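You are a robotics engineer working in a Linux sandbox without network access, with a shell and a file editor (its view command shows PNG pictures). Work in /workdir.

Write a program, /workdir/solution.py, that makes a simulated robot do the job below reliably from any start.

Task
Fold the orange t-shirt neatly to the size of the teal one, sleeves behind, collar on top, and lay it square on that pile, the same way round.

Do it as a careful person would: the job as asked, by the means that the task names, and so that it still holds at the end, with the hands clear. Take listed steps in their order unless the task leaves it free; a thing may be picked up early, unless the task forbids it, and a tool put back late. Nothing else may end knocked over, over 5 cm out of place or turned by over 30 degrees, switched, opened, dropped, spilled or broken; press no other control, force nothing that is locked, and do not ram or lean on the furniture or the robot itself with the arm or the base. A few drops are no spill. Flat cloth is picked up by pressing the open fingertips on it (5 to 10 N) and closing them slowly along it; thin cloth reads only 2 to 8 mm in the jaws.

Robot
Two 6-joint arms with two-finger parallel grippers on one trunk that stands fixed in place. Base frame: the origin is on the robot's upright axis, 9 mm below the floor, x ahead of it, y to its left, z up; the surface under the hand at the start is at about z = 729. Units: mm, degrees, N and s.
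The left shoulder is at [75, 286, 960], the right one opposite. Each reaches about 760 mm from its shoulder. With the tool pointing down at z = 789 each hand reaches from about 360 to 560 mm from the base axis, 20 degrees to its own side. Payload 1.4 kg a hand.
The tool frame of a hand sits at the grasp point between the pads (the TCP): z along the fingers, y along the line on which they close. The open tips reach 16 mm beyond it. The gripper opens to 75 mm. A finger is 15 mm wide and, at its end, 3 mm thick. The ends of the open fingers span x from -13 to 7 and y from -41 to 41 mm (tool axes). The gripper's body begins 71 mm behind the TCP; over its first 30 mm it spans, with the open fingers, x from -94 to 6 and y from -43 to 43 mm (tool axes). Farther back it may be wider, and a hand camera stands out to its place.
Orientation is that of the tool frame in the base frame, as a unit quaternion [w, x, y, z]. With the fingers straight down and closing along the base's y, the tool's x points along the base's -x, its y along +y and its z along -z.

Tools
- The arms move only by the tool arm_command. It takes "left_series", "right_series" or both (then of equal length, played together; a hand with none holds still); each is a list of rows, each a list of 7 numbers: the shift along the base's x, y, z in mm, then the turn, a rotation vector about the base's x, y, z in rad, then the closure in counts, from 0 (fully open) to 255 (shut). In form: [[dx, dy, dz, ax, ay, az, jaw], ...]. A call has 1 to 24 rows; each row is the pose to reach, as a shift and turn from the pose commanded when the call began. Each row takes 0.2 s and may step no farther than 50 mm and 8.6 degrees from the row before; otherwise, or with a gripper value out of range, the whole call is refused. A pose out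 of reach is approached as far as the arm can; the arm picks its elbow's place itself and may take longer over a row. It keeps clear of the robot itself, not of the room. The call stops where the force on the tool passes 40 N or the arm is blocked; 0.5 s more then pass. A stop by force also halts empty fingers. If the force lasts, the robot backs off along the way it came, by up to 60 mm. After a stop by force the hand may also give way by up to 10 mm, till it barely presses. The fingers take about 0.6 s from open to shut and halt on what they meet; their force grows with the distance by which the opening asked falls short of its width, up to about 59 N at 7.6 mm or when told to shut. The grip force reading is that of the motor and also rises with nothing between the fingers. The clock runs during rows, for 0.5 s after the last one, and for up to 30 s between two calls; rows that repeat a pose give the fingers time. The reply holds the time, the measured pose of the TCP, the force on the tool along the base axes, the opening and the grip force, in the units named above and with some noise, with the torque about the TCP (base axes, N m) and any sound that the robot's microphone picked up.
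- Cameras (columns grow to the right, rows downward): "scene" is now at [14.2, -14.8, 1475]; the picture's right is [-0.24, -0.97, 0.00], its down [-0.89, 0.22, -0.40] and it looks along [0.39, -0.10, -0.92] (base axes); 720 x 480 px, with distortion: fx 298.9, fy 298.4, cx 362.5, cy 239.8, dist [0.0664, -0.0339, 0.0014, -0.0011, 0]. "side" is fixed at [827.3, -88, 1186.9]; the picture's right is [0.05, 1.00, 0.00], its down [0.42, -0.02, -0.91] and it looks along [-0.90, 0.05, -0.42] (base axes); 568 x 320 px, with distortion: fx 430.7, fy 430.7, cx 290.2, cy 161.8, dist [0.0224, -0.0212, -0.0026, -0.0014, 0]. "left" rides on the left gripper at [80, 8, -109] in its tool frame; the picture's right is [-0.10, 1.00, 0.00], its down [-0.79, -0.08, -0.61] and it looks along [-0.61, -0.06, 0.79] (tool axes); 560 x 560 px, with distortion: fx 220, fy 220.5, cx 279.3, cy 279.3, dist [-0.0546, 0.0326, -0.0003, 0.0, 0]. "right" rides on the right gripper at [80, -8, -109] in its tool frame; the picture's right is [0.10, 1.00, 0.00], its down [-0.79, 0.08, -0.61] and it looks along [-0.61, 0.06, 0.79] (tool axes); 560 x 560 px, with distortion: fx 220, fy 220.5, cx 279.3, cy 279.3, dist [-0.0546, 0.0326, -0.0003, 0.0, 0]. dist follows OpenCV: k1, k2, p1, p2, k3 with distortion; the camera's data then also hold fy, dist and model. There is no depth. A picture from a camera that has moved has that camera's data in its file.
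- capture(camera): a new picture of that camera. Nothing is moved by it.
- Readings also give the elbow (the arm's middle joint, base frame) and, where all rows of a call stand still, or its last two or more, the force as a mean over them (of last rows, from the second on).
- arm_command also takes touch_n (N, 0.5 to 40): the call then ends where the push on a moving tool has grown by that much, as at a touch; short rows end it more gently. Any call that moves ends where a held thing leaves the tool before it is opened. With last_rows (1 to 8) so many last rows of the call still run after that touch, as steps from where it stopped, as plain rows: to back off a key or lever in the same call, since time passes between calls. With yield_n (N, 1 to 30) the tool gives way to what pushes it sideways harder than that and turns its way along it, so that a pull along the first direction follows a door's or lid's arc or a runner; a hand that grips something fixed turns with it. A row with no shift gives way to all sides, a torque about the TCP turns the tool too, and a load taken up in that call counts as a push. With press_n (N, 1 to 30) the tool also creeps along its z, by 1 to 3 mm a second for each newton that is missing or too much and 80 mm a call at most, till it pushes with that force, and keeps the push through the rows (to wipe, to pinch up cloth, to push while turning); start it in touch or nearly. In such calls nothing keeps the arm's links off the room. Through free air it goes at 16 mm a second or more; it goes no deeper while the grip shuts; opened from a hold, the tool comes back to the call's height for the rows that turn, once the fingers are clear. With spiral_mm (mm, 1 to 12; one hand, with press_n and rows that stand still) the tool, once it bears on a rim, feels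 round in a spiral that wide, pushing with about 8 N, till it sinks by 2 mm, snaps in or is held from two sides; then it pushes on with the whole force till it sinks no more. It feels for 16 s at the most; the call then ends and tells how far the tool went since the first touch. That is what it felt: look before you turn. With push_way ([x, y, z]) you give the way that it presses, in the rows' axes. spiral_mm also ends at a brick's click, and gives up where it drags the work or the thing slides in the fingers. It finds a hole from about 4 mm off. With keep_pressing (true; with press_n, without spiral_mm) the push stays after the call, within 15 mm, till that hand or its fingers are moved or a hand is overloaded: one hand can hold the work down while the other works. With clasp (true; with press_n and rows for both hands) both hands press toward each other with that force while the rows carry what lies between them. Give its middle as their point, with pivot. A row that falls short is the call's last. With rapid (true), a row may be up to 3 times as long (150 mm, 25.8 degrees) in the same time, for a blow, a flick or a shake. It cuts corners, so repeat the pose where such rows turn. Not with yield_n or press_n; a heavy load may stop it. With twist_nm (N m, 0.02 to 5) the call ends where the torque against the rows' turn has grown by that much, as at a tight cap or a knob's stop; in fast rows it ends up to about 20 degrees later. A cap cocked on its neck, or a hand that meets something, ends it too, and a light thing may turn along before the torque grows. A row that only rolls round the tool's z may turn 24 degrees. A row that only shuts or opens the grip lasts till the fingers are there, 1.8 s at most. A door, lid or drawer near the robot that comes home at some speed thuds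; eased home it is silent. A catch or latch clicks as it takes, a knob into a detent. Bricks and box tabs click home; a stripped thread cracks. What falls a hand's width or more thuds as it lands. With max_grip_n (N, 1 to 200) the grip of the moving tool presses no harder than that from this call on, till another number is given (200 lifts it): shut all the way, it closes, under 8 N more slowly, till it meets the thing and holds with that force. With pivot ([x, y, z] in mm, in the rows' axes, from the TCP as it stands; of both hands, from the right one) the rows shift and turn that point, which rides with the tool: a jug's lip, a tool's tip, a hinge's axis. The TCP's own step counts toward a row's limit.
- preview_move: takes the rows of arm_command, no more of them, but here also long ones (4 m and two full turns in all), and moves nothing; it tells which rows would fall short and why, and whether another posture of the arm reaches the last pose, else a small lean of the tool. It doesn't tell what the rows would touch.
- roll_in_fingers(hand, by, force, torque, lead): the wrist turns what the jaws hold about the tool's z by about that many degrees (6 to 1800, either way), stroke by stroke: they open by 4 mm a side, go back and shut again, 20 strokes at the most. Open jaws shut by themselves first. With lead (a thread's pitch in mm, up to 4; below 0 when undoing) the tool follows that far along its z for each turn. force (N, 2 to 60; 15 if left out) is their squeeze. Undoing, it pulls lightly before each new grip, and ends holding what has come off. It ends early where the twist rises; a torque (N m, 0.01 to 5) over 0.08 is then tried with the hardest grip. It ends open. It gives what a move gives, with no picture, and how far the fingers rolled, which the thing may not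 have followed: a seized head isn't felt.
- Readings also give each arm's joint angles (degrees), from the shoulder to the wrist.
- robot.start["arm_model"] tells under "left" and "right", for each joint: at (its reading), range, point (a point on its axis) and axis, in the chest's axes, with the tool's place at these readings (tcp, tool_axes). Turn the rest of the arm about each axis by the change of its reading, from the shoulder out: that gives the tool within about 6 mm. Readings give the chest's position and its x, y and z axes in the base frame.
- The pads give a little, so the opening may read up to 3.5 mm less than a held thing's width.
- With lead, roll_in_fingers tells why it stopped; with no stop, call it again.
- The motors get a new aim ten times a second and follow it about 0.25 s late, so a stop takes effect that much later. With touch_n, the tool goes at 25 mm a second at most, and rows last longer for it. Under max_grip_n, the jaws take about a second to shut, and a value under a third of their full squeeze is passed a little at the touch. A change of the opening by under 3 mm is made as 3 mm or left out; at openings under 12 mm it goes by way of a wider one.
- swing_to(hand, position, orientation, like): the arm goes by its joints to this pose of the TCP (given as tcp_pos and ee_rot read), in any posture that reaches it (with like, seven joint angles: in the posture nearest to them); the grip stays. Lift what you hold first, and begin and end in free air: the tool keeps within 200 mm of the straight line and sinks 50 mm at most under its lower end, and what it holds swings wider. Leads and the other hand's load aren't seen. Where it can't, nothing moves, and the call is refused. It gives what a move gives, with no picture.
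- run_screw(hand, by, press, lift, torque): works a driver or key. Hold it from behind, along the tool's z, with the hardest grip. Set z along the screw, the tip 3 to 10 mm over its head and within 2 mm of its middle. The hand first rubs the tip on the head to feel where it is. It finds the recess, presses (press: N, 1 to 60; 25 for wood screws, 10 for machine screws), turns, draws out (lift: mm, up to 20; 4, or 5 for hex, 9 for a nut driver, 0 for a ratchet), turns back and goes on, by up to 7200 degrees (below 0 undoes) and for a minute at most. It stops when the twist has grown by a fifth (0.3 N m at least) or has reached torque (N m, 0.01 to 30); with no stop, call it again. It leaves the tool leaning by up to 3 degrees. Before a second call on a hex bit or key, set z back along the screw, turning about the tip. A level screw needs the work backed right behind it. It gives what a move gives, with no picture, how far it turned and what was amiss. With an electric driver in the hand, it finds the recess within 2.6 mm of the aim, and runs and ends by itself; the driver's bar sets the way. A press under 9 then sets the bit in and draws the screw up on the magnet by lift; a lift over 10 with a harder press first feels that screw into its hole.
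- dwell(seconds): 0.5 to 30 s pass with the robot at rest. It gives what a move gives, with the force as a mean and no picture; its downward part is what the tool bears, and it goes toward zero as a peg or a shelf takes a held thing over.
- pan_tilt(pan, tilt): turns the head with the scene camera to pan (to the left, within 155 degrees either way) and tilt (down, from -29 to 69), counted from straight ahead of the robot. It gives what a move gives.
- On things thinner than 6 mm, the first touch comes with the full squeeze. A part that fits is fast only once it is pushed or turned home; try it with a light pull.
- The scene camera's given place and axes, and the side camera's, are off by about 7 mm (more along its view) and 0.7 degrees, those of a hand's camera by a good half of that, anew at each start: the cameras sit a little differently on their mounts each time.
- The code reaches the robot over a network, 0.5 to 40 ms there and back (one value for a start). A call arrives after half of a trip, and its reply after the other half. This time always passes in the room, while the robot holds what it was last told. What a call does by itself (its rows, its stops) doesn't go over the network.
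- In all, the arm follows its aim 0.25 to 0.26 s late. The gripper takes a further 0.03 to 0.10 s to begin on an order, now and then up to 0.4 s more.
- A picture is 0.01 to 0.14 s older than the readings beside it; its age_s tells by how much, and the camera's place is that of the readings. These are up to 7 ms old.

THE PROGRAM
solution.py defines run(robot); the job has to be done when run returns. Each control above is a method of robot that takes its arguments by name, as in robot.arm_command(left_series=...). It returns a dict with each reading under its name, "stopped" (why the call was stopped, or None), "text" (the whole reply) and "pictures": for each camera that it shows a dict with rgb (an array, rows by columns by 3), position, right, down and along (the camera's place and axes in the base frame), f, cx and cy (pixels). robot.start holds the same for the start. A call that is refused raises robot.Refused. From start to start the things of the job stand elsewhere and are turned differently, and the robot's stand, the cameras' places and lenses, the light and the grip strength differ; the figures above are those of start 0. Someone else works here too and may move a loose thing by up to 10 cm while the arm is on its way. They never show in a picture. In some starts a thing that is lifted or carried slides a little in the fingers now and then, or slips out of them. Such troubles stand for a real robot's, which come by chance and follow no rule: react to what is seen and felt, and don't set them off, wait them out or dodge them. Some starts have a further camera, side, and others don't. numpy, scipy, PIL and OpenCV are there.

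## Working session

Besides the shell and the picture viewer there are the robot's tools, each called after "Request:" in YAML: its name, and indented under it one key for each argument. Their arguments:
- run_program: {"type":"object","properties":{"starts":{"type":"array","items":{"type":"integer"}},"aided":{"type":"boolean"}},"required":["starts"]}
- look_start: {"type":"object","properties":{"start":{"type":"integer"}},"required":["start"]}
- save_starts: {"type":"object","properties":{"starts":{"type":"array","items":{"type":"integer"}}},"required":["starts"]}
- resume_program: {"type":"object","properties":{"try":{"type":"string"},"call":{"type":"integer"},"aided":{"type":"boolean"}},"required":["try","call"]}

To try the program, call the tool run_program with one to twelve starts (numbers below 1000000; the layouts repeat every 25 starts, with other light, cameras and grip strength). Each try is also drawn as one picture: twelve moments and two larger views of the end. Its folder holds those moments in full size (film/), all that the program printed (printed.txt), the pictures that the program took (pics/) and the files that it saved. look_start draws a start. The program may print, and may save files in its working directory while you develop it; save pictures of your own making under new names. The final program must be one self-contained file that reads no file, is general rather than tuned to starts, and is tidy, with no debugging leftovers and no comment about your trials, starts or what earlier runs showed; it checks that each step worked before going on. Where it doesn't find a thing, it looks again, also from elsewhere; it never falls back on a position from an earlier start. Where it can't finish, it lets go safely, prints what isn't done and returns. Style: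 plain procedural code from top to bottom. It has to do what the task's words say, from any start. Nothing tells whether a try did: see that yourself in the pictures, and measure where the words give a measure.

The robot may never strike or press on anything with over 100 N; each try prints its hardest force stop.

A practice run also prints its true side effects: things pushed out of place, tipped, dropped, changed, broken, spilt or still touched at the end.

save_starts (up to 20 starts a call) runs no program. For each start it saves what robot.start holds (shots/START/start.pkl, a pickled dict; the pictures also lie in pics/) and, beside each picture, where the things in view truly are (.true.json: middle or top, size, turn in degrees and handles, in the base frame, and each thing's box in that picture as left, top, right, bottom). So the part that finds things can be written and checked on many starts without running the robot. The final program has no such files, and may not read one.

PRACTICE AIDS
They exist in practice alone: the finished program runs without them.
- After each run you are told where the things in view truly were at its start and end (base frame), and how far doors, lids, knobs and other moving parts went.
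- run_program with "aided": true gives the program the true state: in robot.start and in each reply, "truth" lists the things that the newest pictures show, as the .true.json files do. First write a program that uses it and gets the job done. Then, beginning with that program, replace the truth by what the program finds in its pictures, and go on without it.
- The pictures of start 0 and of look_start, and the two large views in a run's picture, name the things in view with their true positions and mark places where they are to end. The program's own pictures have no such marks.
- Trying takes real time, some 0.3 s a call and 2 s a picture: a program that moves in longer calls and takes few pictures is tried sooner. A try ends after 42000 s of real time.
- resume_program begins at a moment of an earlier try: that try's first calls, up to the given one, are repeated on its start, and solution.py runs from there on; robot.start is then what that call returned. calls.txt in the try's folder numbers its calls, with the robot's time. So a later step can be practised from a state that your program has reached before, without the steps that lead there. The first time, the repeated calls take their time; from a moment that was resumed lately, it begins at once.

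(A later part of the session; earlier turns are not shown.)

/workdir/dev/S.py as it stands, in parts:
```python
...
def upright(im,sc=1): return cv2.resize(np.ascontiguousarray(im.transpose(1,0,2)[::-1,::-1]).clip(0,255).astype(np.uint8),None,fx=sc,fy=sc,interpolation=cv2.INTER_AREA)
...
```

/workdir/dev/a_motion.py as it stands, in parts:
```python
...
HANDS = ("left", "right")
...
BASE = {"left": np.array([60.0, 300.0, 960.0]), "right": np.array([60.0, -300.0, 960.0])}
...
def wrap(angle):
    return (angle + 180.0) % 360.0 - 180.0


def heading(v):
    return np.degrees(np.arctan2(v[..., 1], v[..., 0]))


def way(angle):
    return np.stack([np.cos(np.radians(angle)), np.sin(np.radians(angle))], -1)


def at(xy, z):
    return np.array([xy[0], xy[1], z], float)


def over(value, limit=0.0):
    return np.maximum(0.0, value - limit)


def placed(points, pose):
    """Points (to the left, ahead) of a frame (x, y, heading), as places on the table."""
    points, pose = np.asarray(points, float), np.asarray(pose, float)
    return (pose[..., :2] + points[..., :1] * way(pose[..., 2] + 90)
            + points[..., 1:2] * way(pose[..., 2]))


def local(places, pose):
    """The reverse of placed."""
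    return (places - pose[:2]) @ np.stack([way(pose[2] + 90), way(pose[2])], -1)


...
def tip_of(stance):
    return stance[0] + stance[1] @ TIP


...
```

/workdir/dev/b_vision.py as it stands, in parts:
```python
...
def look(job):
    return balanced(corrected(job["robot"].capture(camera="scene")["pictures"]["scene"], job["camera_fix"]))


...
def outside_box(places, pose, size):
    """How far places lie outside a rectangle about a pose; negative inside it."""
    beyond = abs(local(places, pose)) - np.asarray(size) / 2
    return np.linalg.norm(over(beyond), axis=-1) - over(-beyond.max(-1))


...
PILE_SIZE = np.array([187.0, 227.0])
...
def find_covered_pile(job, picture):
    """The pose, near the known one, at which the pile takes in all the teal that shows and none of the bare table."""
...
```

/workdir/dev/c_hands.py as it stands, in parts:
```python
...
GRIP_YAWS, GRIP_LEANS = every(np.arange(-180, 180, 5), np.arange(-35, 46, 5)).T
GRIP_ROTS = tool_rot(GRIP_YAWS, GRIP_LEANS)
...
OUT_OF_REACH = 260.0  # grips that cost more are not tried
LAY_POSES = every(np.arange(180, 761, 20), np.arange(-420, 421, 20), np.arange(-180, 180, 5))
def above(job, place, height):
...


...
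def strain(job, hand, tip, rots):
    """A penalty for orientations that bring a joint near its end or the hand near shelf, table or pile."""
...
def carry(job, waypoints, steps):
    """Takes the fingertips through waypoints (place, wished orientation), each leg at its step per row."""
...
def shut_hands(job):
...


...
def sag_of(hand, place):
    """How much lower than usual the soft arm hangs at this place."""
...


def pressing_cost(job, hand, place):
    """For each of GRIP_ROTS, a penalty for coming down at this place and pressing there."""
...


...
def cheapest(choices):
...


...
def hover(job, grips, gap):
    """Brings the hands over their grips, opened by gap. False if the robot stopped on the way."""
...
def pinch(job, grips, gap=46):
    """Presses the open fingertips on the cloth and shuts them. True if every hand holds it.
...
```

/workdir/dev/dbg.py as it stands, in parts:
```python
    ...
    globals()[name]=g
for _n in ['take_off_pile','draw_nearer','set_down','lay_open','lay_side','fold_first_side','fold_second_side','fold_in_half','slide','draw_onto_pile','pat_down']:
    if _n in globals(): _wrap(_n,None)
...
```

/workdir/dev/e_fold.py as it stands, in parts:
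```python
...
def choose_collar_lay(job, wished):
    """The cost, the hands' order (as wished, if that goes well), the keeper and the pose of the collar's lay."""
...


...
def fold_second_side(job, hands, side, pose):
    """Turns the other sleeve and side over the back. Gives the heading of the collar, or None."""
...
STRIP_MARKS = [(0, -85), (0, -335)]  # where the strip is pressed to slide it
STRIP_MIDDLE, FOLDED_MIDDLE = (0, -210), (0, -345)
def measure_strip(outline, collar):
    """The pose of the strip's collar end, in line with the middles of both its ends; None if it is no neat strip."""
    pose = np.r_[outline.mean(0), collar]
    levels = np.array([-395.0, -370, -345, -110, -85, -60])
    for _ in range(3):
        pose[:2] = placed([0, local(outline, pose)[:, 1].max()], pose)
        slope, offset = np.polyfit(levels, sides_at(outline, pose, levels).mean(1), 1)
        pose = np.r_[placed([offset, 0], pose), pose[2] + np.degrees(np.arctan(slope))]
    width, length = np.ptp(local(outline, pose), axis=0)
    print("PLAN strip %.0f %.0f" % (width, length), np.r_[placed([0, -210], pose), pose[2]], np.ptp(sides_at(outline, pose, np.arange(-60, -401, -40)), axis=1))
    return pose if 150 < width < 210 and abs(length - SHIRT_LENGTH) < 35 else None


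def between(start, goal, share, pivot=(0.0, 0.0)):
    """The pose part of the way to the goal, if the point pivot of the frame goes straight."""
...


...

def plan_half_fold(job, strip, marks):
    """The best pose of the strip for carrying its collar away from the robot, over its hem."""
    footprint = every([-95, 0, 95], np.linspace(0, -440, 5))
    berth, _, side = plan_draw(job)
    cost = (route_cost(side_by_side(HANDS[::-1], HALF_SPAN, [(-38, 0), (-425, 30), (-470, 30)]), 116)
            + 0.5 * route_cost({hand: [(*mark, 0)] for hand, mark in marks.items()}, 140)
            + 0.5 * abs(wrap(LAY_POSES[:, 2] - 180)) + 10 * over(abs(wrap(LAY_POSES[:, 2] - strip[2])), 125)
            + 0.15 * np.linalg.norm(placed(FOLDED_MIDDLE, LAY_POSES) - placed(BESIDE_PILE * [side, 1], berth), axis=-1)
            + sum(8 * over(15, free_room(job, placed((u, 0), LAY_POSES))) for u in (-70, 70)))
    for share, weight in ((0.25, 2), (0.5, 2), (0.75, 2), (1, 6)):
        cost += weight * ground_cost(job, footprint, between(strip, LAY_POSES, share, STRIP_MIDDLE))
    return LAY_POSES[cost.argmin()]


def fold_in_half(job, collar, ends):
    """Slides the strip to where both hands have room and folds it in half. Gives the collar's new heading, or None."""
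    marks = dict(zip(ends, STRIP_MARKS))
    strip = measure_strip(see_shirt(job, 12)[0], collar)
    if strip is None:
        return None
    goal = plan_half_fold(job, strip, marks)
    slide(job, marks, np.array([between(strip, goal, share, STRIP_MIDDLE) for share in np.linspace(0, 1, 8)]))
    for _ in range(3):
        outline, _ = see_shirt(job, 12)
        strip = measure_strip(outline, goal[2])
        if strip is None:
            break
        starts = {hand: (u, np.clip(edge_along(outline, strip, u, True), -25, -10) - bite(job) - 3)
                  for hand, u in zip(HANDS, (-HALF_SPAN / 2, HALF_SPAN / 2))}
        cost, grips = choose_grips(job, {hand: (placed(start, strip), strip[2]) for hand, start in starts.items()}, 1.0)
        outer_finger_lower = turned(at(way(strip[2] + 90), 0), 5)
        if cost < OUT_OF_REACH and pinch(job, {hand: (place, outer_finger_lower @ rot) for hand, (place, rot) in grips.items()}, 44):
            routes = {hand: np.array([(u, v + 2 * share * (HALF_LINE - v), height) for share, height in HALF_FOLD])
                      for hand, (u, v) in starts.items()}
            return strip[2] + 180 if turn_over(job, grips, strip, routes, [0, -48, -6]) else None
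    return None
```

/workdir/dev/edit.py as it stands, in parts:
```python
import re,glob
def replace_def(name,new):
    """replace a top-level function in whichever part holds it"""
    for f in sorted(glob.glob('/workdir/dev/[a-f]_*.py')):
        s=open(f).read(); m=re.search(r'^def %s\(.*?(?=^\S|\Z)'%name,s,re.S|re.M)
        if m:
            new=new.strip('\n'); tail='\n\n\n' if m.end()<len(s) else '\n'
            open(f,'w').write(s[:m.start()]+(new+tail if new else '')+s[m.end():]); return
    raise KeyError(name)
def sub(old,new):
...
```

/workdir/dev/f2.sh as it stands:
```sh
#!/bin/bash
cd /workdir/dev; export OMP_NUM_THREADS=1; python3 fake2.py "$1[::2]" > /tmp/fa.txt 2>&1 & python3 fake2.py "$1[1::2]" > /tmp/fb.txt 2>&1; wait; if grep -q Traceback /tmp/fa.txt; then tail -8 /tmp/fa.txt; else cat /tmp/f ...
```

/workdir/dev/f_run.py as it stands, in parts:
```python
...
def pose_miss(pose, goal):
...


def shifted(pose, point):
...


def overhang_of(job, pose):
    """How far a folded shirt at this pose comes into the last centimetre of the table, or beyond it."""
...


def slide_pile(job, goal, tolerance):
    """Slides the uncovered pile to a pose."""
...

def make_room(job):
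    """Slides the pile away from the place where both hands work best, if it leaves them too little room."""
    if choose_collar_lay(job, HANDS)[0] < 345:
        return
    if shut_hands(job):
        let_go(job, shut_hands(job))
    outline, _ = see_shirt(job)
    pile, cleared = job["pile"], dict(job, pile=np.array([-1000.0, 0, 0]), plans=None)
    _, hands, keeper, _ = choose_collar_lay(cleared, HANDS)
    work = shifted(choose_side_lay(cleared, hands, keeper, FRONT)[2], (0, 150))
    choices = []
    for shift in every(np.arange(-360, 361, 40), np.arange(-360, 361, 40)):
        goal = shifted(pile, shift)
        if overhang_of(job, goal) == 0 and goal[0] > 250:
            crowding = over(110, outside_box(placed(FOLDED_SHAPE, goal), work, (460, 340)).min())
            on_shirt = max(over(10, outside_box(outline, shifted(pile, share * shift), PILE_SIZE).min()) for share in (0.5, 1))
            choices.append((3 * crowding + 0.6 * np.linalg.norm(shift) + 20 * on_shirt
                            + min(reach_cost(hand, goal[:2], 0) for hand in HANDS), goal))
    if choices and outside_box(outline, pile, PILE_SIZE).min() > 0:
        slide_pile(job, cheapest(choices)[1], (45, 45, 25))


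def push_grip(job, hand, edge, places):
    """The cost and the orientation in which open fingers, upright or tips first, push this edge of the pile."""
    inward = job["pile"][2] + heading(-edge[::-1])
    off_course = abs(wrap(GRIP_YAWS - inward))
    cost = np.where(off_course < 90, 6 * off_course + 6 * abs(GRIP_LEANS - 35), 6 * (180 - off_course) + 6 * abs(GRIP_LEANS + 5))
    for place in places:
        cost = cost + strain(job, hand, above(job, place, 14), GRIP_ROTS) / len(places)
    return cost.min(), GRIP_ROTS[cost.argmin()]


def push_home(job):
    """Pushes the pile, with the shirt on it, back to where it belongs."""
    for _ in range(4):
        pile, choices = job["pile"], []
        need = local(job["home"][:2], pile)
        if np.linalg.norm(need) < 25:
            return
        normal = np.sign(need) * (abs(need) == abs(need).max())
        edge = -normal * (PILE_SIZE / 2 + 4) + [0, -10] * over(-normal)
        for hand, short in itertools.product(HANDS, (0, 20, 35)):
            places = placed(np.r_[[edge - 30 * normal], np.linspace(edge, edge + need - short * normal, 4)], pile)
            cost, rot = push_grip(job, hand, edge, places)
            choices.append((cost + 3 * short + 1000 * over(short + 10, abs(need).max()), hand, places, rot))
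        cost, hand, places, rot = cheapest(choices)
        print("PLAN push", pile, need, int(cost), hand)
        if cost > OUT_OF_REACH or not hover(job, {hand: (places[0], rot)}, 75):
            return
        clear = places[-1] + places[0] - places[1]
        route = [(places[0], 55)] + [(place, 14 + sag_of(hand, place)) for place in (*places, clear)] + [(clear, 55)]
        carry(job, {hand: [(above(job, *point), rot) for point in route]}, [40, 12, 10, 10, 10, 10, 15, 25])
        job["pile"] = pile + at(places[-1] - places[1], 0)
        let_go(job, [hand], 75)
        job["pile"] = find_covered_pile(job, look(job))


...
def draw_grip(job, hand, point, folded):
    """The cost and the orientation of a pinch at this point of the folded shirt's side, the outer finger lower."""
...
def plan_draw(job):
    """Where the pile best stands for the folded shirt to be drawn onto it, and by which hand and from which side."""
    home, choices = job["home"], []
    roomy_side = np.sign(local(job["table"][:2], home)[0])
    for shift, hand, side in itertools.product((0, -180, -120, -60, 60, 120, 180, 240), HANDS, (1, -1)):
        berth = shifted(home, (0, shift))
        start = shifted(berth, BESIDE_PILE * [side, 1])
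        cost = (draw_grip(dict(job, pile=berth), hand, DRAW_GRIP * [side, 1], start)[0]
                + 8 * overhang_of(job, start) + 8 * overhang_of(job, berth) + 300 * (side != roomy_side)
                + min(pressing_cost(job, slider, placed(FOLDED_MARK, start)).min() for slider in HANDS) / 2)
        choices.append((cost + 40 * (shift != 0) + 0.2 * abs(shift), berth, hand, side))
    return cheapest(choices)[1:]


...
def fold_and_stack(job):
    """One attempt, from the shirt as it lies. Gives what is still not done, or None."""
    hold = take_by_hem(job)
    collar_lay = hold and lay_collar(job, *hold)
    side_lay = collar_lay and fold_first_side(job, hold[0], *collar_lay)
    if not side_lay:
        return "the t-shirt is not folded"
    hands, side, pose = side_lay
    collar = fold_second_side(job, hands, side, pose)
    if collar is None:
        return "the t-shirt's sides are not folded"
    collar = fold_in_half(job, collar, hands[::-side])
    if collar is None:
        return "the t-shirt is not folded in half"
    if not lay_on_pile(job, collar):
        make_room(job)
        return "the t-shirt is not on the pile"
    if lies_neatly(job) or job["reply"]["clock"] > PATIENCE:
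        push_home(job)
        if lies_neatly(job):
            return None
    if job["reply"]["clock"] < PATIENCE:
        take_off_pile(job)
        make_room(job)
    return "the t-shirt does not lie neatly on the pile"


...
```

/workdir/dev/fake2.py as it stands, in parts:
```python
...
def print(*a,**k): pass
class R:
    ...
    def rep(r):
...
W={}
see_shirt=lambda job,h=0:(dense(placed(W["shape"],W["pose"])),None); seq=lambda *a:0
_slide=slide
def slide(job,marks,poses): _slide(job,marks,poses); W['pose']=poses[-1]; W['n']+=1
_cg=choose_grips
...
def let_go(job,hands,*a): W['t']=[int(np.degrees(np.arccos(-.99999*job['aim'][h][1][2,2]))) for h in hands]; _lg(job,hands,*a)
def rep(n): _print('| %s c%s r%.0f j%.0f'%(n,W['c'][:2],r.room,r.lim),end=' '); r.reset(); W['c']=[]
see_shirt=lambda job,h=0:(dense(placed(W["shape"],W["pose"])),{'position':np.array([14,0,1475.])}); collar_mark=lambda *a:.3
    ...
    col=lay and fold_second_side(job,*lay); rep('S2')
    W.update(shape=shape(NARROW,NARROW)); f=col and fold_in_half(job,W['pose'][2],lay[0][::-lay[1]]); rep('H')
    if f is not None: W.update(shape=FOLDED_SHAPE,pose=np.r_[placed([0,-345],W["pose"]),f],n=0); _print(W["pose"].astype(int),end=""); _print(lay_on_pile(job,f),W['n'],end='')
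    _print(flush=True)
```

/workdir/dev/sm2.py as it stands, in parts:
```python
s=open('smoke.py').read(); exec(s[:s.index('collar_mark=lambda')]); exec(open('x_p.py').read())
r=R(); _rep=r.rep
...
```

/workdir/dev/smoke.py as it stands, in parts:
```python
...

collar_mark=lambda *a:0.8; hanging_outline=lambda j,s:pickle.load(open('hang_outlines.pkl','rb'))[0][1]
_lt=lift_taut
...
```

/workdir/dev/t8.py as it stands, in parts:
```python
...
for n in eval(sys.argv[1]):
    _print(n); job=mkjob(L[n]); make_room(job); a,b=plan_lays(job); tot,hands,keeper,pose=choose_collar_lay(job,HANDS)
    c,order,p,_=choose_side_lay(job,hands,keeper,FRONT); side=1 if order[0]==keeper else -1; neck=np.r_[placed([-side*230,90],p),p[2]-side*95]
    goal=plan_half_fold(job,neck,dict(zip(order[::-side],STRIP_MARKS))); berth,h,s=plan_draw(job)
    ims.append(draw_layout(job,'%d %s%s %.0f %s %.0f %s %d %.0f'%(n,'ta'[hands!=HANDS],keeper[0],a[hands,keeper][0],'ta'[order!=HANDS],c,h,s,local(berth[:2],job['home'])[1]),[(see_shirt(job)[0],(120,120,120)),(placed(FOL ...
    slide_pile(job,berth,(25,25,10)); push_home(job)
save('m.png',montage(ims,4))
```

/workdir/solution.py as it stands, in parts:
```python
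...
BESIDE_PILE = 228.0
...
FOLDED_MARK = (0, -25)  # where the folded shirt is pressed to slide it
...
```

View /workdir/tmp/m.png

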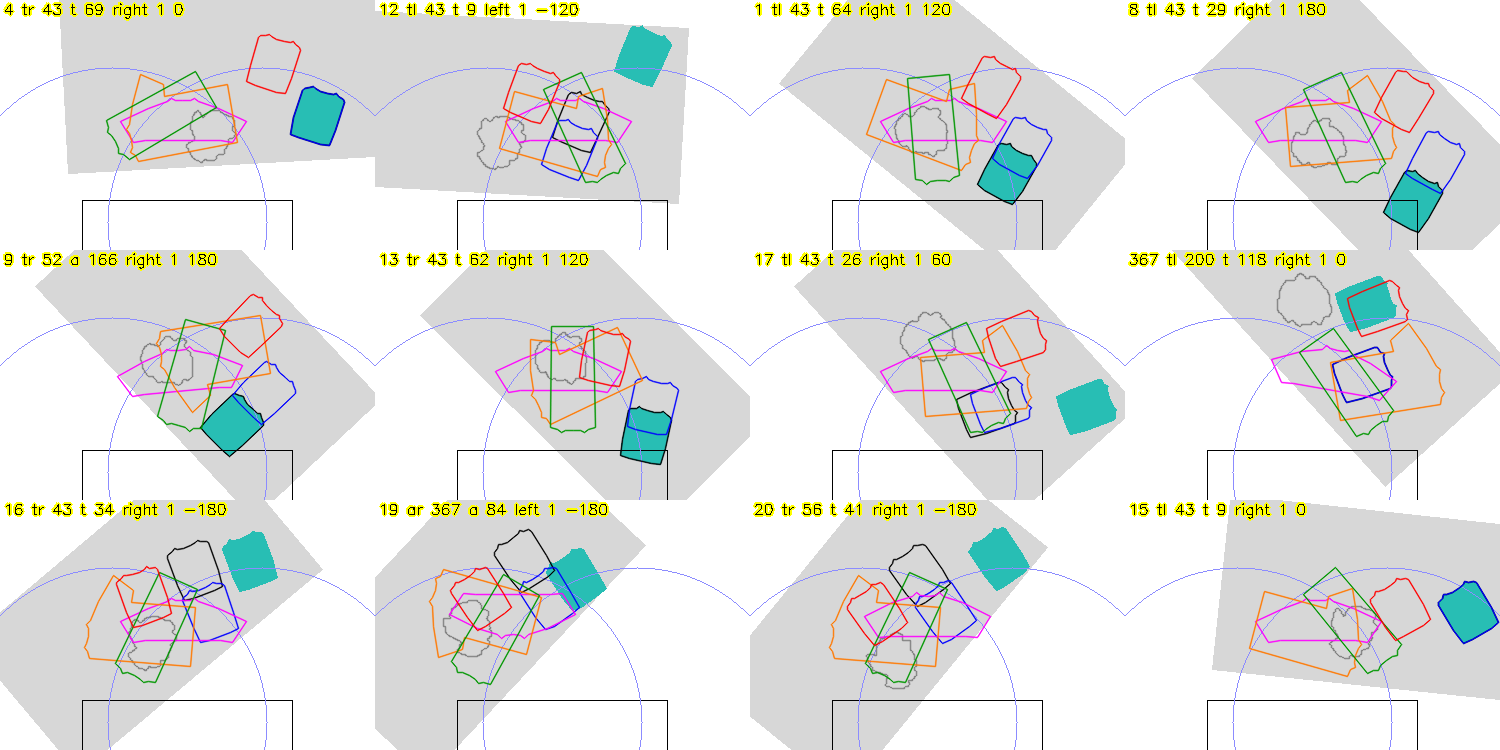

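```bash
cd /workdir/dev && cat > /tmp/e4.py <<'EOF'
import sys; sys.path.insert(0,'/workdir/dev')
from edit import *
replace_def('make_room','''
def make_room(job):
    """Slides the pile away from where both hands work, if it leaves them too little room."""
    crowding = choose_collar_lay(job, HANDS)[0]
    if crowding < 345:
        return
    if shut_hands(job):
        let_go(job, shut_hands(job))
    outline, _ = see_shirt(job)
    pile, goals = job["pile"], {}
    for angle in range(0, 360, 30):
        for distance in range(40, 321, 40):
            goal = pile + at(distance * way(angle), 0)
            reach = min(np.linalg.norm(goal[:2] - BASE[hand][:2]) for hand in HANDS)
            if overhang_of(job, goal) > 0 or outside_box(outline, goal, PILE_SIZE).min() < 0 or goal[0] < 250 or reach > 680:
                break
            if reach > 280:
                goals[angle] = goal, 150 + 0.3 * distance + over(reach, 550)
    farthest_off = sorted(goals.values(), key=lambda entry: -np.linalg.norm(entry[0][:2] - job["table"][:2]))[:5]
    choices = [(choose_collar_lay(dict(job, pile=goal, plans=None), HANDS)[0] + effort, goal) for goal, effort in farthest_off]
    slide_pile(job, cheapest([(crowding, pile)] + choices)[1], (45, 45, 25))
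''')
replace_def('push_grip','''
def plan_push(job, pile):
    """The cost, the hand, its places and its orientation for pushing the pile from this pose toward home.

    The open fingers push one edge with their flat side, or lean until their sloping side stands upright.
    """
    need, choices = local(job["home"][:2], pile), []
    normal = np.sign(need) * (abs(need) == abs(need).max())
    edge = -normal * (PILE_SIZE / 2 + 4) + [0, -10] * over(-normal)
    off_course = abs(wrap(GRIP_YAWS - pile[2] - heading(normal[::-1])))
    awry = 6 * np.minimum(off_course + abs(GRIP_LEANS - 35), 180 - off_course + abs(GRIP_LEANS + 5))
    for hand, short in itertools.product(HANDS, (0, 20, 35)):
        if short < abs(need).max() - 10:
            places = placed(np.r_[[edge - 30 * normal], np.linspace(edge, edge + need - short * normal, 4)], pile)
            cost = awry + np.mean([strain(job, hand, above(job, place, 14), GRIP_ROTS) for place in places], 0)
            choices.append((cost.min() + 3 * short, hand, places, GRIP_ROTS[cost.argmin()]))
    return cheapest(choices)
''')
replace_def('push_home','''
def push_home(job):
    """Pushes the pile, with the shirt on it, back to where it belongs."""
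    for _ in range(4):
        if np.linalg.norm(job["home"][:2] - job["pile"][:2]) < 28:
            return
        cost, hand, places, rot = plan_push(job, job["pile"])
        print("PLAN push", job["pile"], pose_miss(job["pile"], job["home"]), int(cost), hand)
        if cost > 2 * OUT_OF_REACH:
            return
        clear = places[-1] + places[0] - places[1]
        route = [(places[0], 55)] + [(place, 14 + sag_of(hand, place)) for place in (*places, clear)] + [(clear, 55)]
        if hover(job, {hand: (places[0], rot)}, 75):
            done = carry(job, {hand: [(above(job, *point), rot) for point in route]}, [40, 12, 10, 10, 10, 10, 15, 25])
            job["pile"] = job["pile"] + at((places[-1] if done else tip_of(job["aim"][hand])[:2]) - places[1], 0)
        let_go(job, [hand], 75)
        job["pile"] = find_covered_pile(job, look(job))
''')
sub('''    for shift, hand, side in itertools.product((0, -180, -120, -60, 60, 120, 180, 240), HANDS, (1, -1)):
        berth = shifted(home, (0, shift))
        start = shifted(berth, BESIDE_PILE * [side, 1])
        cost = (draw_grip(dict(job, pile=berth), hand, DRAW_GRIP * [side, 1], start)[0]
                + 8 * overhang_of(job, start) + 8 * overhang_of(job, berth) + 300 * (side != roomy_side)
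                + min(pressing_cost(job, slider, placed(FOLDED_MARK, start)).min() for slider in HANDS) / 2)
        choices.append((cost + 40 * (shift != 0) + 0.2 * abs(shift), berth, hand, side))
''','''    for shift in range(-200, 241, 40):
        berth = shifted(home, (0, shift))
        effort = shift and 40 + 0.2 * abs(shift) + plan_push(job, berth)[0] + 8 * overhang_of(job, berth)
        for hand, side in itertools.product(HANDS, (1, -1)):
            start = shifted(berth, BESIDE_PILE * [side, 1])
            cost = (draw_grip(dict(job, pile=berth), hand, DRAW_GRIP * [side, 1], start)[0] + 8 * overhang_of(job, start)
                    + min(pressing_cost(job, slider, placed(FOLDED_MARK, start)).min() for slider in HANDS) / 2)
            choices.append((cost + effort + 300 * (side != roomy_side), berth, hand, side))
''')
# retry of the strip's slide
sub('''    strip = measure_strip(see_shirt(job, 12)[0], collar)
    if strip is None:
        return None
    goal = plan_half_fold(job, strip, marks)
    slide(job, marks, np.array([between(strip, goal, share, STRIP_MIDDLE) for share in np.linspace(0, 1, 8)]))
    for _ in range(3):
        outline, _ = see_shirt(job, 12)
        strip = measure_strip(outline, goal[2])
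        if strip is None:
            break
''','''    for attempt in range(6):
        outline, _ = see_shirt(job, 12)
        strip = measure_strip(outline, collar)
        if strip is None:
            break
''')
sub('''        if cost < OUT_OF_REACH and pinch(job, {hand: (place, outer_finger_lower''','''        if attempt == 0 or cost > OUT_OF_REACH:
            goal, marks = plan_half_fold(job, strip)
            poses = np.array([between(strip, goal, share, STRIP_MIDDLE) for share in np.linspace(0, 1, 8)])
            slide(job, marks, poses)
            collar = poses[4, 2]
        elif pinch(job, {hand: (place, outer_finger_lower''')
sub('''    marks = dict(zip(ends, STRIP_MARKS))
''','')
sub('def fold_in_half(job, collar, ends)','def fold_in_half(job, collar)')
sub('''    hands, side, pose = side_lay
    collar = fold_second_side(job, hands, side, pose)''','''    collar = fold_second_side(job, *side_lay)''')
sub('fold_in_half(job, collar, hands[::-side])','fold_in_half(job, collar)')
sub('''def plan_half_fold(job, strip, marks):
    """The best pose of the strip for carrying its collar away from the robot, over its hem."""
''','''def plan_half_fold(job, strip):
    """The best pose of the strip for carrying its collar away from the robot, and where the hands press to slide it."""
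    marks = dict(zip(HANDS, sorted(STRIP_MARKS, key=lambda mark: -heading(placed(mark, strip)))))
''')
sub('''STRIP_MIDDLE))
    return LAY_POSES[cost.argmin()]
''','''STRIP_MIDDLE))
    return LAY_POSES[cost.argmin()], marks
''')
sub('''    pose = np.r_[outline.mean(0), collar]
    levels''','''    lengthwise = heading(np.linalg.eigh(np.cov(outline.T))[1][:, 1])
    pose = np.r_[outline.mean(0), collar + wrap(2 * (lengthwise - collar)) / 2]
    levels''')
EOF
python3 /tmp/e4.py; sed -i "s/goal=plan_half_fold(job,neck,dict(zip(order\[::-side\],STRIP_MARKS)))/goal=plan_half_fold(job,neck)[0]/" t8.py; sed -i "s/fold_in_half(job,W\['pose'\]\[2\],lay\[0\]\[::-lay\[1\]\])/fold_in_half(job,W['pose'][2])/" fake2.py
python3 t8.py "[12,8,17,367,16,19,20,112]"
```

```text
12
   PLAN pile [470.6 -74.8 -22.6] [ 470.6 -354.8  -22.6] 0 right (0, 0) 7
   PLAN pile [ 470.6 -374.8  -22.6] [470.6 -74.8 -22.6] 0 right (0, 0) 7
8
   PLAN pile [ 154.4 -404.1  -29.4] [ 328.6 -502.3  -29.4] 123 right (0, 35) 7
   PLAN push [ 346.  -512.1  -29.4] [  0. 220.   0.] 199 right
   PLAN push [ 184.9 -421.3  -29.4] [-0. 35.  0.] 63 right
17
   PLAN pile [ 313.4 -202.4  -69.7] [ 313.4 -522.4  -69.7] 0 right (0, 0) 7
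   PLAN pile [ 313.4 -542.4  -69.7] [ 341.1 -277.5  -69.7] 0 right (0, 0) 7
   PLAN push [ 343.2 -257.6  -69.7] [ 8.8 62.1  0. ] 1 right
367
   PLAN pile [ 454.2 -206.1  -69.5] [ 314.2 -448.6  -69.5] 0 right (0, 0) 7
   PLAN pile [ 304.2 -465.9  -69.5] [ 454.2 -206.1  -69.5] 0 right (0, 0) 7
16
   PLAN pile [678.3 -25.9  20.2] [ 578.3 -199.1   20.2] 17 right (0, 0) 7
   PLAN pile [ 568.3 -216.4   20.2] [490.6 -95.   20.2] 0 right (0, 0) 7
   PLAN push [479.8 -78.1  20.2] [  19.5 -204.3    0. ] 30 right
19
   PLAN pile [715.3 158.6  33.5] [581.9  70.4  33.5] 30 left (0, 0) 7
   PLAN push [565.2  59.3  33.5] [  -0. -180.    0.] 50 left
20
   PLAN pile [658.1  77.9  35. ] [ 658.1 -162.1   35. ] 92 right (0, -35) 7
   PLAN pile [ 658.1 -182.1   35. ] [494.3 -36.9  35. ] 7 right (0, 0) 7
   PLAN push [479.3 -23.6  35. ] [  19.5 -204.6    0. ] 29 right
112
   PLAN pile [ 346.6 -464.1  -67.4] [ 277.4 -504.1  -67.4] 0 right (0, 0) 7
   PLAN pile [ 260.  -514.   -67.4] [ 346.6 -464.1  -67.4] 0 right (0, 0) 7
```

View /workdir/tmp/m.png

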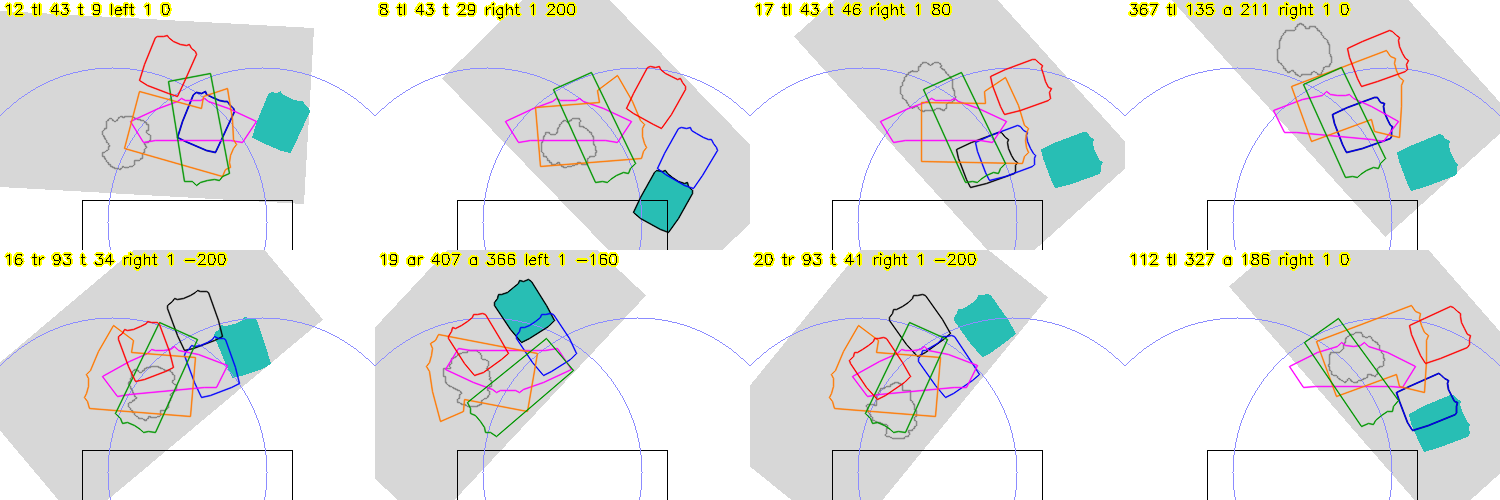

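```bash
cd /workdir/dev && python3 - <<'EOF'
from edit import *
sub('''    for angle in range(0, 360, 30):
        for distance''','''    for angle in range(0, 360, 15):
        for distance''')
sub('''job["table"][:2]))[:5]''','''job["table"][:2]))[:6]''')
EOF
python3 t8.py "[12,17,367,16,19,20]" | grep -v push | cut -c1-90
python3 - <<'EOF'
s=open('fake2.py').read()
s=s.replace("def slide(job,marks,poses): _slide(job,marks,poses); W['pose']=poses[-1]; W['n']+=1","""def slide(job,marks,poses,push=.3):
    _slide(job,marks,poses,push); W['n']+=1 if push<1 else 10
    if push<1: W['pose']=poses[-1]
see_pile=lambda job:(job['pile'],None); look=lambda j:0; find_covered_pile=lambda j,p:j['pile']
_d=draw_onto_pile
def draw_onto_pile(job,*a): _d(job,*a); W['pose']=shifted(job['pile'],(15,15) if len(a[-1])>4 else (0,0)); return True""").replace("W['n'],end='')","W['n'],end=''); push_home(job); rep('T')")
open('fake2.py','w').write(s)
s=open('smoke.py').read(); s=s.replace("collar_mark=lambda *a:0.8;","look=lambda j:0; find_covered_pile=lambda j,p:j['pile']; collar_mark=lambda *a:0.8;"); open('smoke.py','w').write(s)
EOF
sed -i "s/'draw_onto_pile','pat_down'\]/'draw_onto_pile','pat_down','push_home','make_room']/" dbg.py
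python3 smoke.py | tail -3; ./f2.sh "[12,8,17,16,19,20,9,13,24,1,4,21]"; ./build.sh x_res.py
```

```text
12
   PLAN pile [470.6 -74.8 -22.6] [ 398.1 -345.3  -22.6] 0 right (0, 0) 7
   PLAN pile [ 393.  -364.6  -22.6] [470.6 -74.8 -22.6] 0 right (0, 0) 7
17
   PLAN pile [ 313.4 -202.4  -69.7] [ 313.4 -522.4  -69.7] 0 right (0, 0) 7
   PLAN pile [ 313.4 -542.4  -69.7] [ 341.1 -277.5  -69.7] 0 right (0, 0) 7
367
   PLAN pile [ 454.2 -206.1  -69.5] [ 371.4 -515.2  -69.5] 0 right (0, 0) 7
   PLAN pile [ 366.2 -534.5  -69.5] [ 454.2 -206.1  -69.5] 0 right (0, 0) 7
16
   PLAN pile [678.3 -25.9  20.2] [ 616.2 -257.7   20.2] 20 right (0, 0) 7
   PLAN pile [ 611.  -277.    20.2] [490.6 -95.   20.2] 2 right (0, 0) 7
19
   PLAN pile [715.3 158.6  33.5] [581.9  70.4  33.5] 30 left (0, 0) 7
20
   PLAN pile [658.1  77.9  35. ] [ 658.1 -162.1   35. ] 92 right (0, -35) 7
   PLAN pile [ 658.1 -182.1   35. ] [494.3 -36.9  35. ] 7 right (0, 0) 7
{'left': array([346.8, 136.2]), 'right': array([ 346.8, -136.2])}
(('left', 'right'), 'left', array([560., -20.,   0.]), 1)
ok
 1 t l | S1t c[17] r49 j4 | S2 c[35] r73 j7 | H c[60,45] r18 j5 [563  30   5]True 11| T c[] r346 j4 
 4 t r | S1t c[17] r49 j5 | S2 c[45] r115 j6 | H c[74,46] r20 j5 [552   1 300]True 1| T c[] r329 j5 
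 8 t l | S1t c[17] r49 j5 | S2 c[31] r127 j8 | H c[135,53] r19 j4 [552 -74  25]True 11| T c[] r404 j9 
 9 t r | S1a c[18] r58 j5 | S1a c[11] r185 j4 | S2 c[8] r76 j5 | H c[114,40] r21 j4 [573 -49 -15]True 11| T c[] r386 j5 
12 a r | S1t c[5] r16 j-28 | S2 c[42] r56 j3 | H c[10562,49] r21 j4 [552 174 335]True 1| T c[] r171 j4 
13 t r | S1t c[17] r49 j5 | S2 c[28] r63 j6 | H c[59,45] r20 j5 [565 -39 360]True 11| T c[] r377 j6 
16 a r | S1t c[4] r27 j-27 | S2 c[28] r46 j4 | H c[5192,78] r19 j5 [538 207 330]True 11| T c[] r325 j6 
17 t r | S1a c[18] r50 j4 | S1a c[10] r185 j4 | S2 c[8] r75 j5 | H c[96,45] r20 j4 [605   0   0]True 11| T c[] r372 j4 
19 t r | S1t c[10] r50 j4 | S2 c[40] r61 j4 | H c[13041,73] r19 j4 [503  56 315]True 11| T c[] r260 j-17 
20 t r | S1t c[13] r30 j4 | S2 c[13] r104 j4 | H c[7605,85] r18 j4 [457 -42 305]True 11| T c[] r288 j5 
21 t r | S1t c[8] r49 j4 | S2 c[28] r76 j4 | H c[4071,42] r22 j0 [604 118 320]True 1| T c[] r381 j9 
24 t l | S1t c[17] r49 j5 | S2 c[47] r196 j6 | H c[80,45] r20 j4 [559 -20  10]True 11| T c[] r384 j11 
```

Request:
run_program:
  starts: [376,379,383,384,387,388,391,392,394,395,396,399]
  aided: true

```text
start 376: the program ran to its end; ended at 315 s after 175 calls; force stops 1, the hardest at 48 N; side effects: guest tee is still touched; picture: runs/064_start376/film.png
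truly, at the start (base frame, mm): orange t-shirt middle [417.0, 59.0, 755.0], its own corners (two of the hem, then the upper outer ends) [[392.0, 86.0, 727.0], [403.0, 39.0, 727.0], [379.0, -24.0, 726.0], [488.0, 123.0, 726.0]], the middle of its top edge [470.0, 20.0, 727.0], 21% lying open; folded teal t-shirt middle [266.0, -283.0, 756.0], turned -121.0 degrees; folded blue t-shirt middle [271.0, -276.0, 735.0], turned -123.0 degrees
truly, at the end (base frame, mm): orange t-shirt middle [234.0, -308.0, 780.0], its own corners (two of the hem, then the upper outer ends) [[296.0, -294.0, 788.0], [317.0, -384.0, 768.0], [200.0, -286.0, 772.0], [219.0, -342.0, 781.0]], the middle of its top edge [338.0, -323.0, 773.0], 26% lying open; folded teal t-shirt middle [251.0, -308.0, 756.0], turned -100.0 degrees; folded blue t-shirt middle [256.0, -310.0, 735.0], turned -105.0 degrees

start 379: the program ran to its end; ended at 349 s after 185 calls; force stops 0; side effects: none; picture: runs/064_start379/film.png
truly, at the start (base frame, mm): orange t-shirt middle [403.0, -93.0, 756.0], its own corners (two of the hem, then the upper outer ends) [[369.0, -105.0, 727.0], [415.0, -114.0, 727.0], [464.0, -161.0, 727.0], [373.0, -3.0, 727.0]], the middle of its top edge [460.0, -60.0, 727.0], 21% lying open; folded teal t-shirt middle [494.0, -526.0, 757.0], turned -108.0 degrees; folded blue t-shirt middle [492.0, -520.0, 736.0], turned -110.0 degrees
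truly, at the end (base frame, mm): orange t-shirt middle [456.0, -561.0, 770.0], its own corners (two of the hem, then the upper outer ends) [[542.0, -521.0, 777.0], [558.0, -599.0, 780.0], [397.0, -607.0, 765.0], [496.0, -388.0, 734.0]], the middle of its top edge [560.0, -618.0, 784.0], 33% lying open; folded teal t-shirt middle [494.0, -526.0, 757.0], turned -108.0 degrees; folded blue t-shirt middle [491.0, -521.0, 736.0], turned -110.0 degrees

start 383: the program ran to its end; ended at 349 s after 180 calls; force stops 0; side effects: none; picture: runs/064_start383/film.png
truly, at the start (base frame, mm): orange t-shirt middle [364.0, -25.0, 749.0], its own corners (two of the hem, then the upper outer ends) [[332.0, -7.0, 720.0], [356.0, -48.0, 720.0], [352.0, -115.0, 720.0], [413.0, 57.0, 720.0]], the middle of its top edge [426.0, -46.0, 720.0], 20% lying open; folded teal t-shirt middle [150.0, -403.0, 750.0], turned -121.0 degrees; folded blue t-shirt middle [155.0, -396.0, 729.0], turned -123.0 degrees
truly, at the end (base frame, mm): orange t-shirt middle [466.0, -302.0, 739.0], its own corners (two of the hem, then the upper outer ends) [[419.0, -233.0, 746.0], [291.0, -221.0, 720.0], [380.0, -206.0, 720.0], [498.0, -287.0, 752.0]], the middle of its top edge [491.0, -319.0, 725.0], 27% lying open; folded teal t-shirt middle [181.0, -424.0, 750.0], turned -125.0 degrees; folded blue t-shirt middle [187.0, -417.0, 729.0], turned -128.0 degrees

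start 384: the program ran to its end; ended at 502 s after 249 calls; force stops 0; side effects: guest pile was pushed out of place; picture: runs/064_start384/film.png
truly, at the start (base frame, mm): orange t-shirt middle [504.0, 80.0, 749.0], its own corners (two of the hem, then the upper outer ends) [[478.0, 107.0, 721.0], [489.0, 61.0, 721.0], [466.0, -3.0, 720.0], [573.0, 145.0, 720.0]], the middle of its top edge [556.0, 42.0, 721.0], 21% lying open; folded teal t-shirt middle [261.0, -183.0, 750.0], turned -136.0 degrees; folded blue t-shirt middle [262.0, -180.0, 729.0], turned -138.0 degrees
truly, at the end (base frame, mm): orange t-shirt middle [287.0, -147.0, 774.0], its own corners (two of the hem, then the upper outer ends) [[331.0, -216.0, 772.0], [258.0, -267.0, 770.0], [234.0, -92.0, 765.0], [313.0, -152.0, 778.0]], the middle of its top edge [315.0, -260.0, 772.0], 27% lying open

start 387: the program ran to its end; ended at 328 s after 159 calls; force stops 0; side effects: none; picture: runs/064_start387/film.png
truly, at the start (base frame, mm): orange t-shirt middle [381.0, 243.0, 746.0], its own corners (two of the hem, then the upper outer ends) [[348.0, 226.0, 718.0], [395.0, 223.0, 718.0], [450.0, 182.0, 717.0], [339.0, 329.0, 717.0]], the middle of its top edge [433.0, 282.0, 718.0], 20% lying open; folded teal t-shirt middle [473.0, -75.0, 747.0], turned -112.0 degrees; folded blue t-shirt middle [472.0, -69.0, 726.0], turned -115.0 degrees
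truly, at the end (base frame, mm): orange t-shirt middle [448.0, -85.0, 771.0], its own corners (two of the hem, then the upper outer ends) [[524.0, -66.0, 767.0], [502.0, -191.0, 759.0], [424.0, -120.0, 770.0], [440.0, -104.0, 782.0]], the middle of its top edge [557.0, -120.0, 763.0], 27% lying open

start 388: the program ran to its end; ended at 327 s after 179 calls; force stops 1, the hardest at 55 N; side effects: none; picture: runs/064_start388/film.png
truly, at the start (base frame, mm): orange t-shirt middle [502.0, 3.0, 759.0], its own corners (two of the hem, then the upper outer ends) [[478.0, 32.0, 730.0], [486.0, -15.0, 730.0], [458.0, -77.0, 730.0], [576.0, 63.0, 730.0]], the middle of its top edge [552.0, -39.0, 730.0], 21% lying open; folded teal t-shirt middle [207.0, -337.0, 760.0], turned -104.0 degrees; folded blue t-shirt middle [203.0, -335.0, 738.0], turned -106.0 degrees
truly, at the end (base frame, mm): orange t-shirt middle [498.0, -46.0, 736.0], its own corners (two of the hem, then the upper outer ends) [[617.0, 103.0, 740.0], [415.0, 162.0, 732.0], [660.0, -51.0, 735.0], [579.0, -222.0, 739.0]], the middle of its top edge [460.0, -217.0, 730.0], 54% lying open; folded teal t-shirt middle [214.0, -336.0, 760.0], turned -111.0 degrees; folded blue t-shirt middle [214.0, -333.0, 738.0], turned -113.0 degrees

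start 391: the program ran to its end; ended at 385 s after 192 calls; force stops 0; side effects: none; picture: runs/064_start391/film.png
truly, at the start (base frame, mm): orange t-shirt middle [381.0, 139.0, 746.0], its own corners (two of the hem, then the upper outer ends) [[349.0, 122.0, 718.0], [396.0, 119.0, 718.0], [451.0, 79.0, 717.0], [338.0, 224.0, 717.0]], the middle of its top edge [433.0, 179.0, 718.0], 21% lying open
truly, at the end (base frame, mm): orange t-shirt middle [651.0, -36.0, 768.0], its own corners (two of the hem, then the upper outer ends) [[720.0, 45.0, 770.0], [761.0, 3.0, 770.0], [651.0, -71.0, 763.0], [542.0, 42.0, 717.0]], the middle of its top edge [751.0, 3.0, 772.0], 30% lying open

start 392: the program ran to its end; ended at 489 s after 247 calls; force stops 0; side effects: guest pile was pushed out of place; guest pile was pushed out of place; picture: runs/064_start392/film.png
truly, at the start (base frame, mm): orange t-shirt middle [589.0, 38.0, 755.0], its own corners (two of the hem, then the upper outer ends) [[559.0, 58.0, 726.0], [580.0, 16.0, 726.0], [571.0, -51.0, 726.0], [643.0, 117.0, 726.0]], the middle of its top edge [649.0, 13.0, 726.0], 21% lying open; folded teal t-shirt middle [313.0, -201.0, 756.0], turned -160.0 degrees; folded blue t-shirt middle [318.0, -193.0, 735.0], turned -163.0 degrees
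truly, at the end (base frame, mm): orange t-shirt middle [264.0, -207.0, 780.0], its own corners (two of the hem, then the upper outer ends) [[339.0, -257.0, 780.0], [301.0, -317.0, 768.0], [232.0, -248.0, 776.0], [255.0, -228.0, 791.0]], the middle of its top edge [345.0, -284.0, 768.0], 26% lying open; folded blue t-shirt middle [267.0, -242.0, 735.0], turned -120.0 degrees; folded teal t-shirt middle [291.0, -208.0, 756.0], turned -129.0 degrees

start 394: the program ran to its end; ended at 317 s after 155 calls; force stops 0; side effects: none; picture: runs/064_start394/film.png
truly, at the start (base frame, mm): orange t-shirt middle [437.0, 367.0, 744.0], its own corners (two of the hem, then the upper outer ends) [[419.0, 335.0, 715.0], [460.0, 359.0, 715.0], [527.0, 356.0, 715.0], [354.0, 415.0, 715.0]], the middle of its top edge [458.0, 429.0, 715.0], 21% lying open
truly, at the end (base frame, mm): orange t-shirt middle [483.0, 343.0, 721.0], its own corners (two of the hem, then the upper outer ends) [[492.0, 149.0, 729.0], [392.0, 266.0, 715.0], [287.0, 497.0, 719.0], [509.0, 404.0, 720.0]], the middle of its top edge [546.0, 523.0, 715.0], 65% lying open

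start 395: the program ran to its end; ended at 379 s after 178 calls; force stops 0; side effects: guest pile was pushed out of place; picture: runs/064_start395/film.png
truly, at the start (base frame, mm): orange t-shirt middle [311.0, 167.0, 756.0], its own corners (two of the hem, then the upper outer ends) [[299.0, 132.0, 727.0], [335.0, 162.0, 727.0], [403.0, 169.0, 727.0], [222.0, 201.0, 727.0]], the middle of its top edge [322.0, 231.0, 727.0], 21% lying open; folded teal t-shirt middle [661.0, 78.0, 757.0], turned -55.0 degrees; folded blue t-shirt middle [657.0, 78.0, 736.0], turned -58.0 degrees
truly, at the end (base frame, mm): orange t-shirt middle [517.0, 172.0, 731.0], its own corners (two of the hem, then the upper outer ends) [[540.0, -75.0, 741.0], [326.0, 50.0, 730.0], [396.0, 367.0, 733.0], [482.0, 230.0, 737.0]], the middle of its top edge [649.0, 323.0, 728.0], 69% lying open

start 396: the program ran to its end; ended at 383 s after 202 calls; force stops 0; side effects: none; picture: runs/064_start396/film.png
truly, at the start (base frame, mm): orange t-shirt middle [434.0, 268.0, 752.0], its own corners (two of the hem, then the upper outer ends) [[398.0, 275.0, 723.0], [433.0, 244.0, 723.0], [451.0, 179.0, 723.0], [453.0, 362.0, 723.0]], the middle of its top edge [499.0, 268.0, 723.0], 21% lying open; folded teal t-shirt middle [458.0, -170.0, 753.0], turned -94.0 degrees; folded blue t-shirt middle [457.0, -169.0, 732.0], turned -96.0 degrees
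truly, at the end (base frame, mm): orange t-shirt middle [438.0, -163.0, 776.0], its own corners (two of the hem, then the upper outer ends) [[540.0, -48.0, 762.0], [538.0, -192.0, 771.0], [443.0, -154.0, 773.0], [362.0, -155.0, 774.0]], the middle of its top edge [543.0, -131.0, 772.0], 27% lying open

start 399: the program ran to its end; ended at 326 s after 169 calls; force stops 0; side effects: none; picture: runs/064_start399/film.png
truly, at the start (base frame, mm): orange t-shirt middle [428.0, -93.0, 758.0], its own corners (two of the hem, then the upper outer ends) [[402.0, -67.0, 730.0], [413.0, -113.0, 730.0], [390.0, -176.0, 729.0], [497.0, -28.0, 729.0]], the middle of its top edge [480.0, -131.0, 729.0], 21% lying open; folded teal t-shirt middle [262.0, -382.0, 759.0], turned -126.0 degrees; folded blue t-shirt middle [266.0, -377.0, 738.0], turned -129.0 degrees
truly, at the end (base frame, mm): orange t-shirt middle [440.0, -202.0, 744.0], its own corners (two of the hem, then the upper outer ends) [[292.0, -36.0, 732.0], [312.0, -124.0, 741.0], [472.0, -305.0, 736.0], [480.0, -89.0, 734.0]], the middle of its top edge [562.0, -302.0, 732.0], 41% lying open; folded teal t-shirt middle [271.0, -396.0, 759.0], turned -123.0 degrees; folded blue t-shirt middle [277.0, -389.0, 738.0], turned -125.0 degrees
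```

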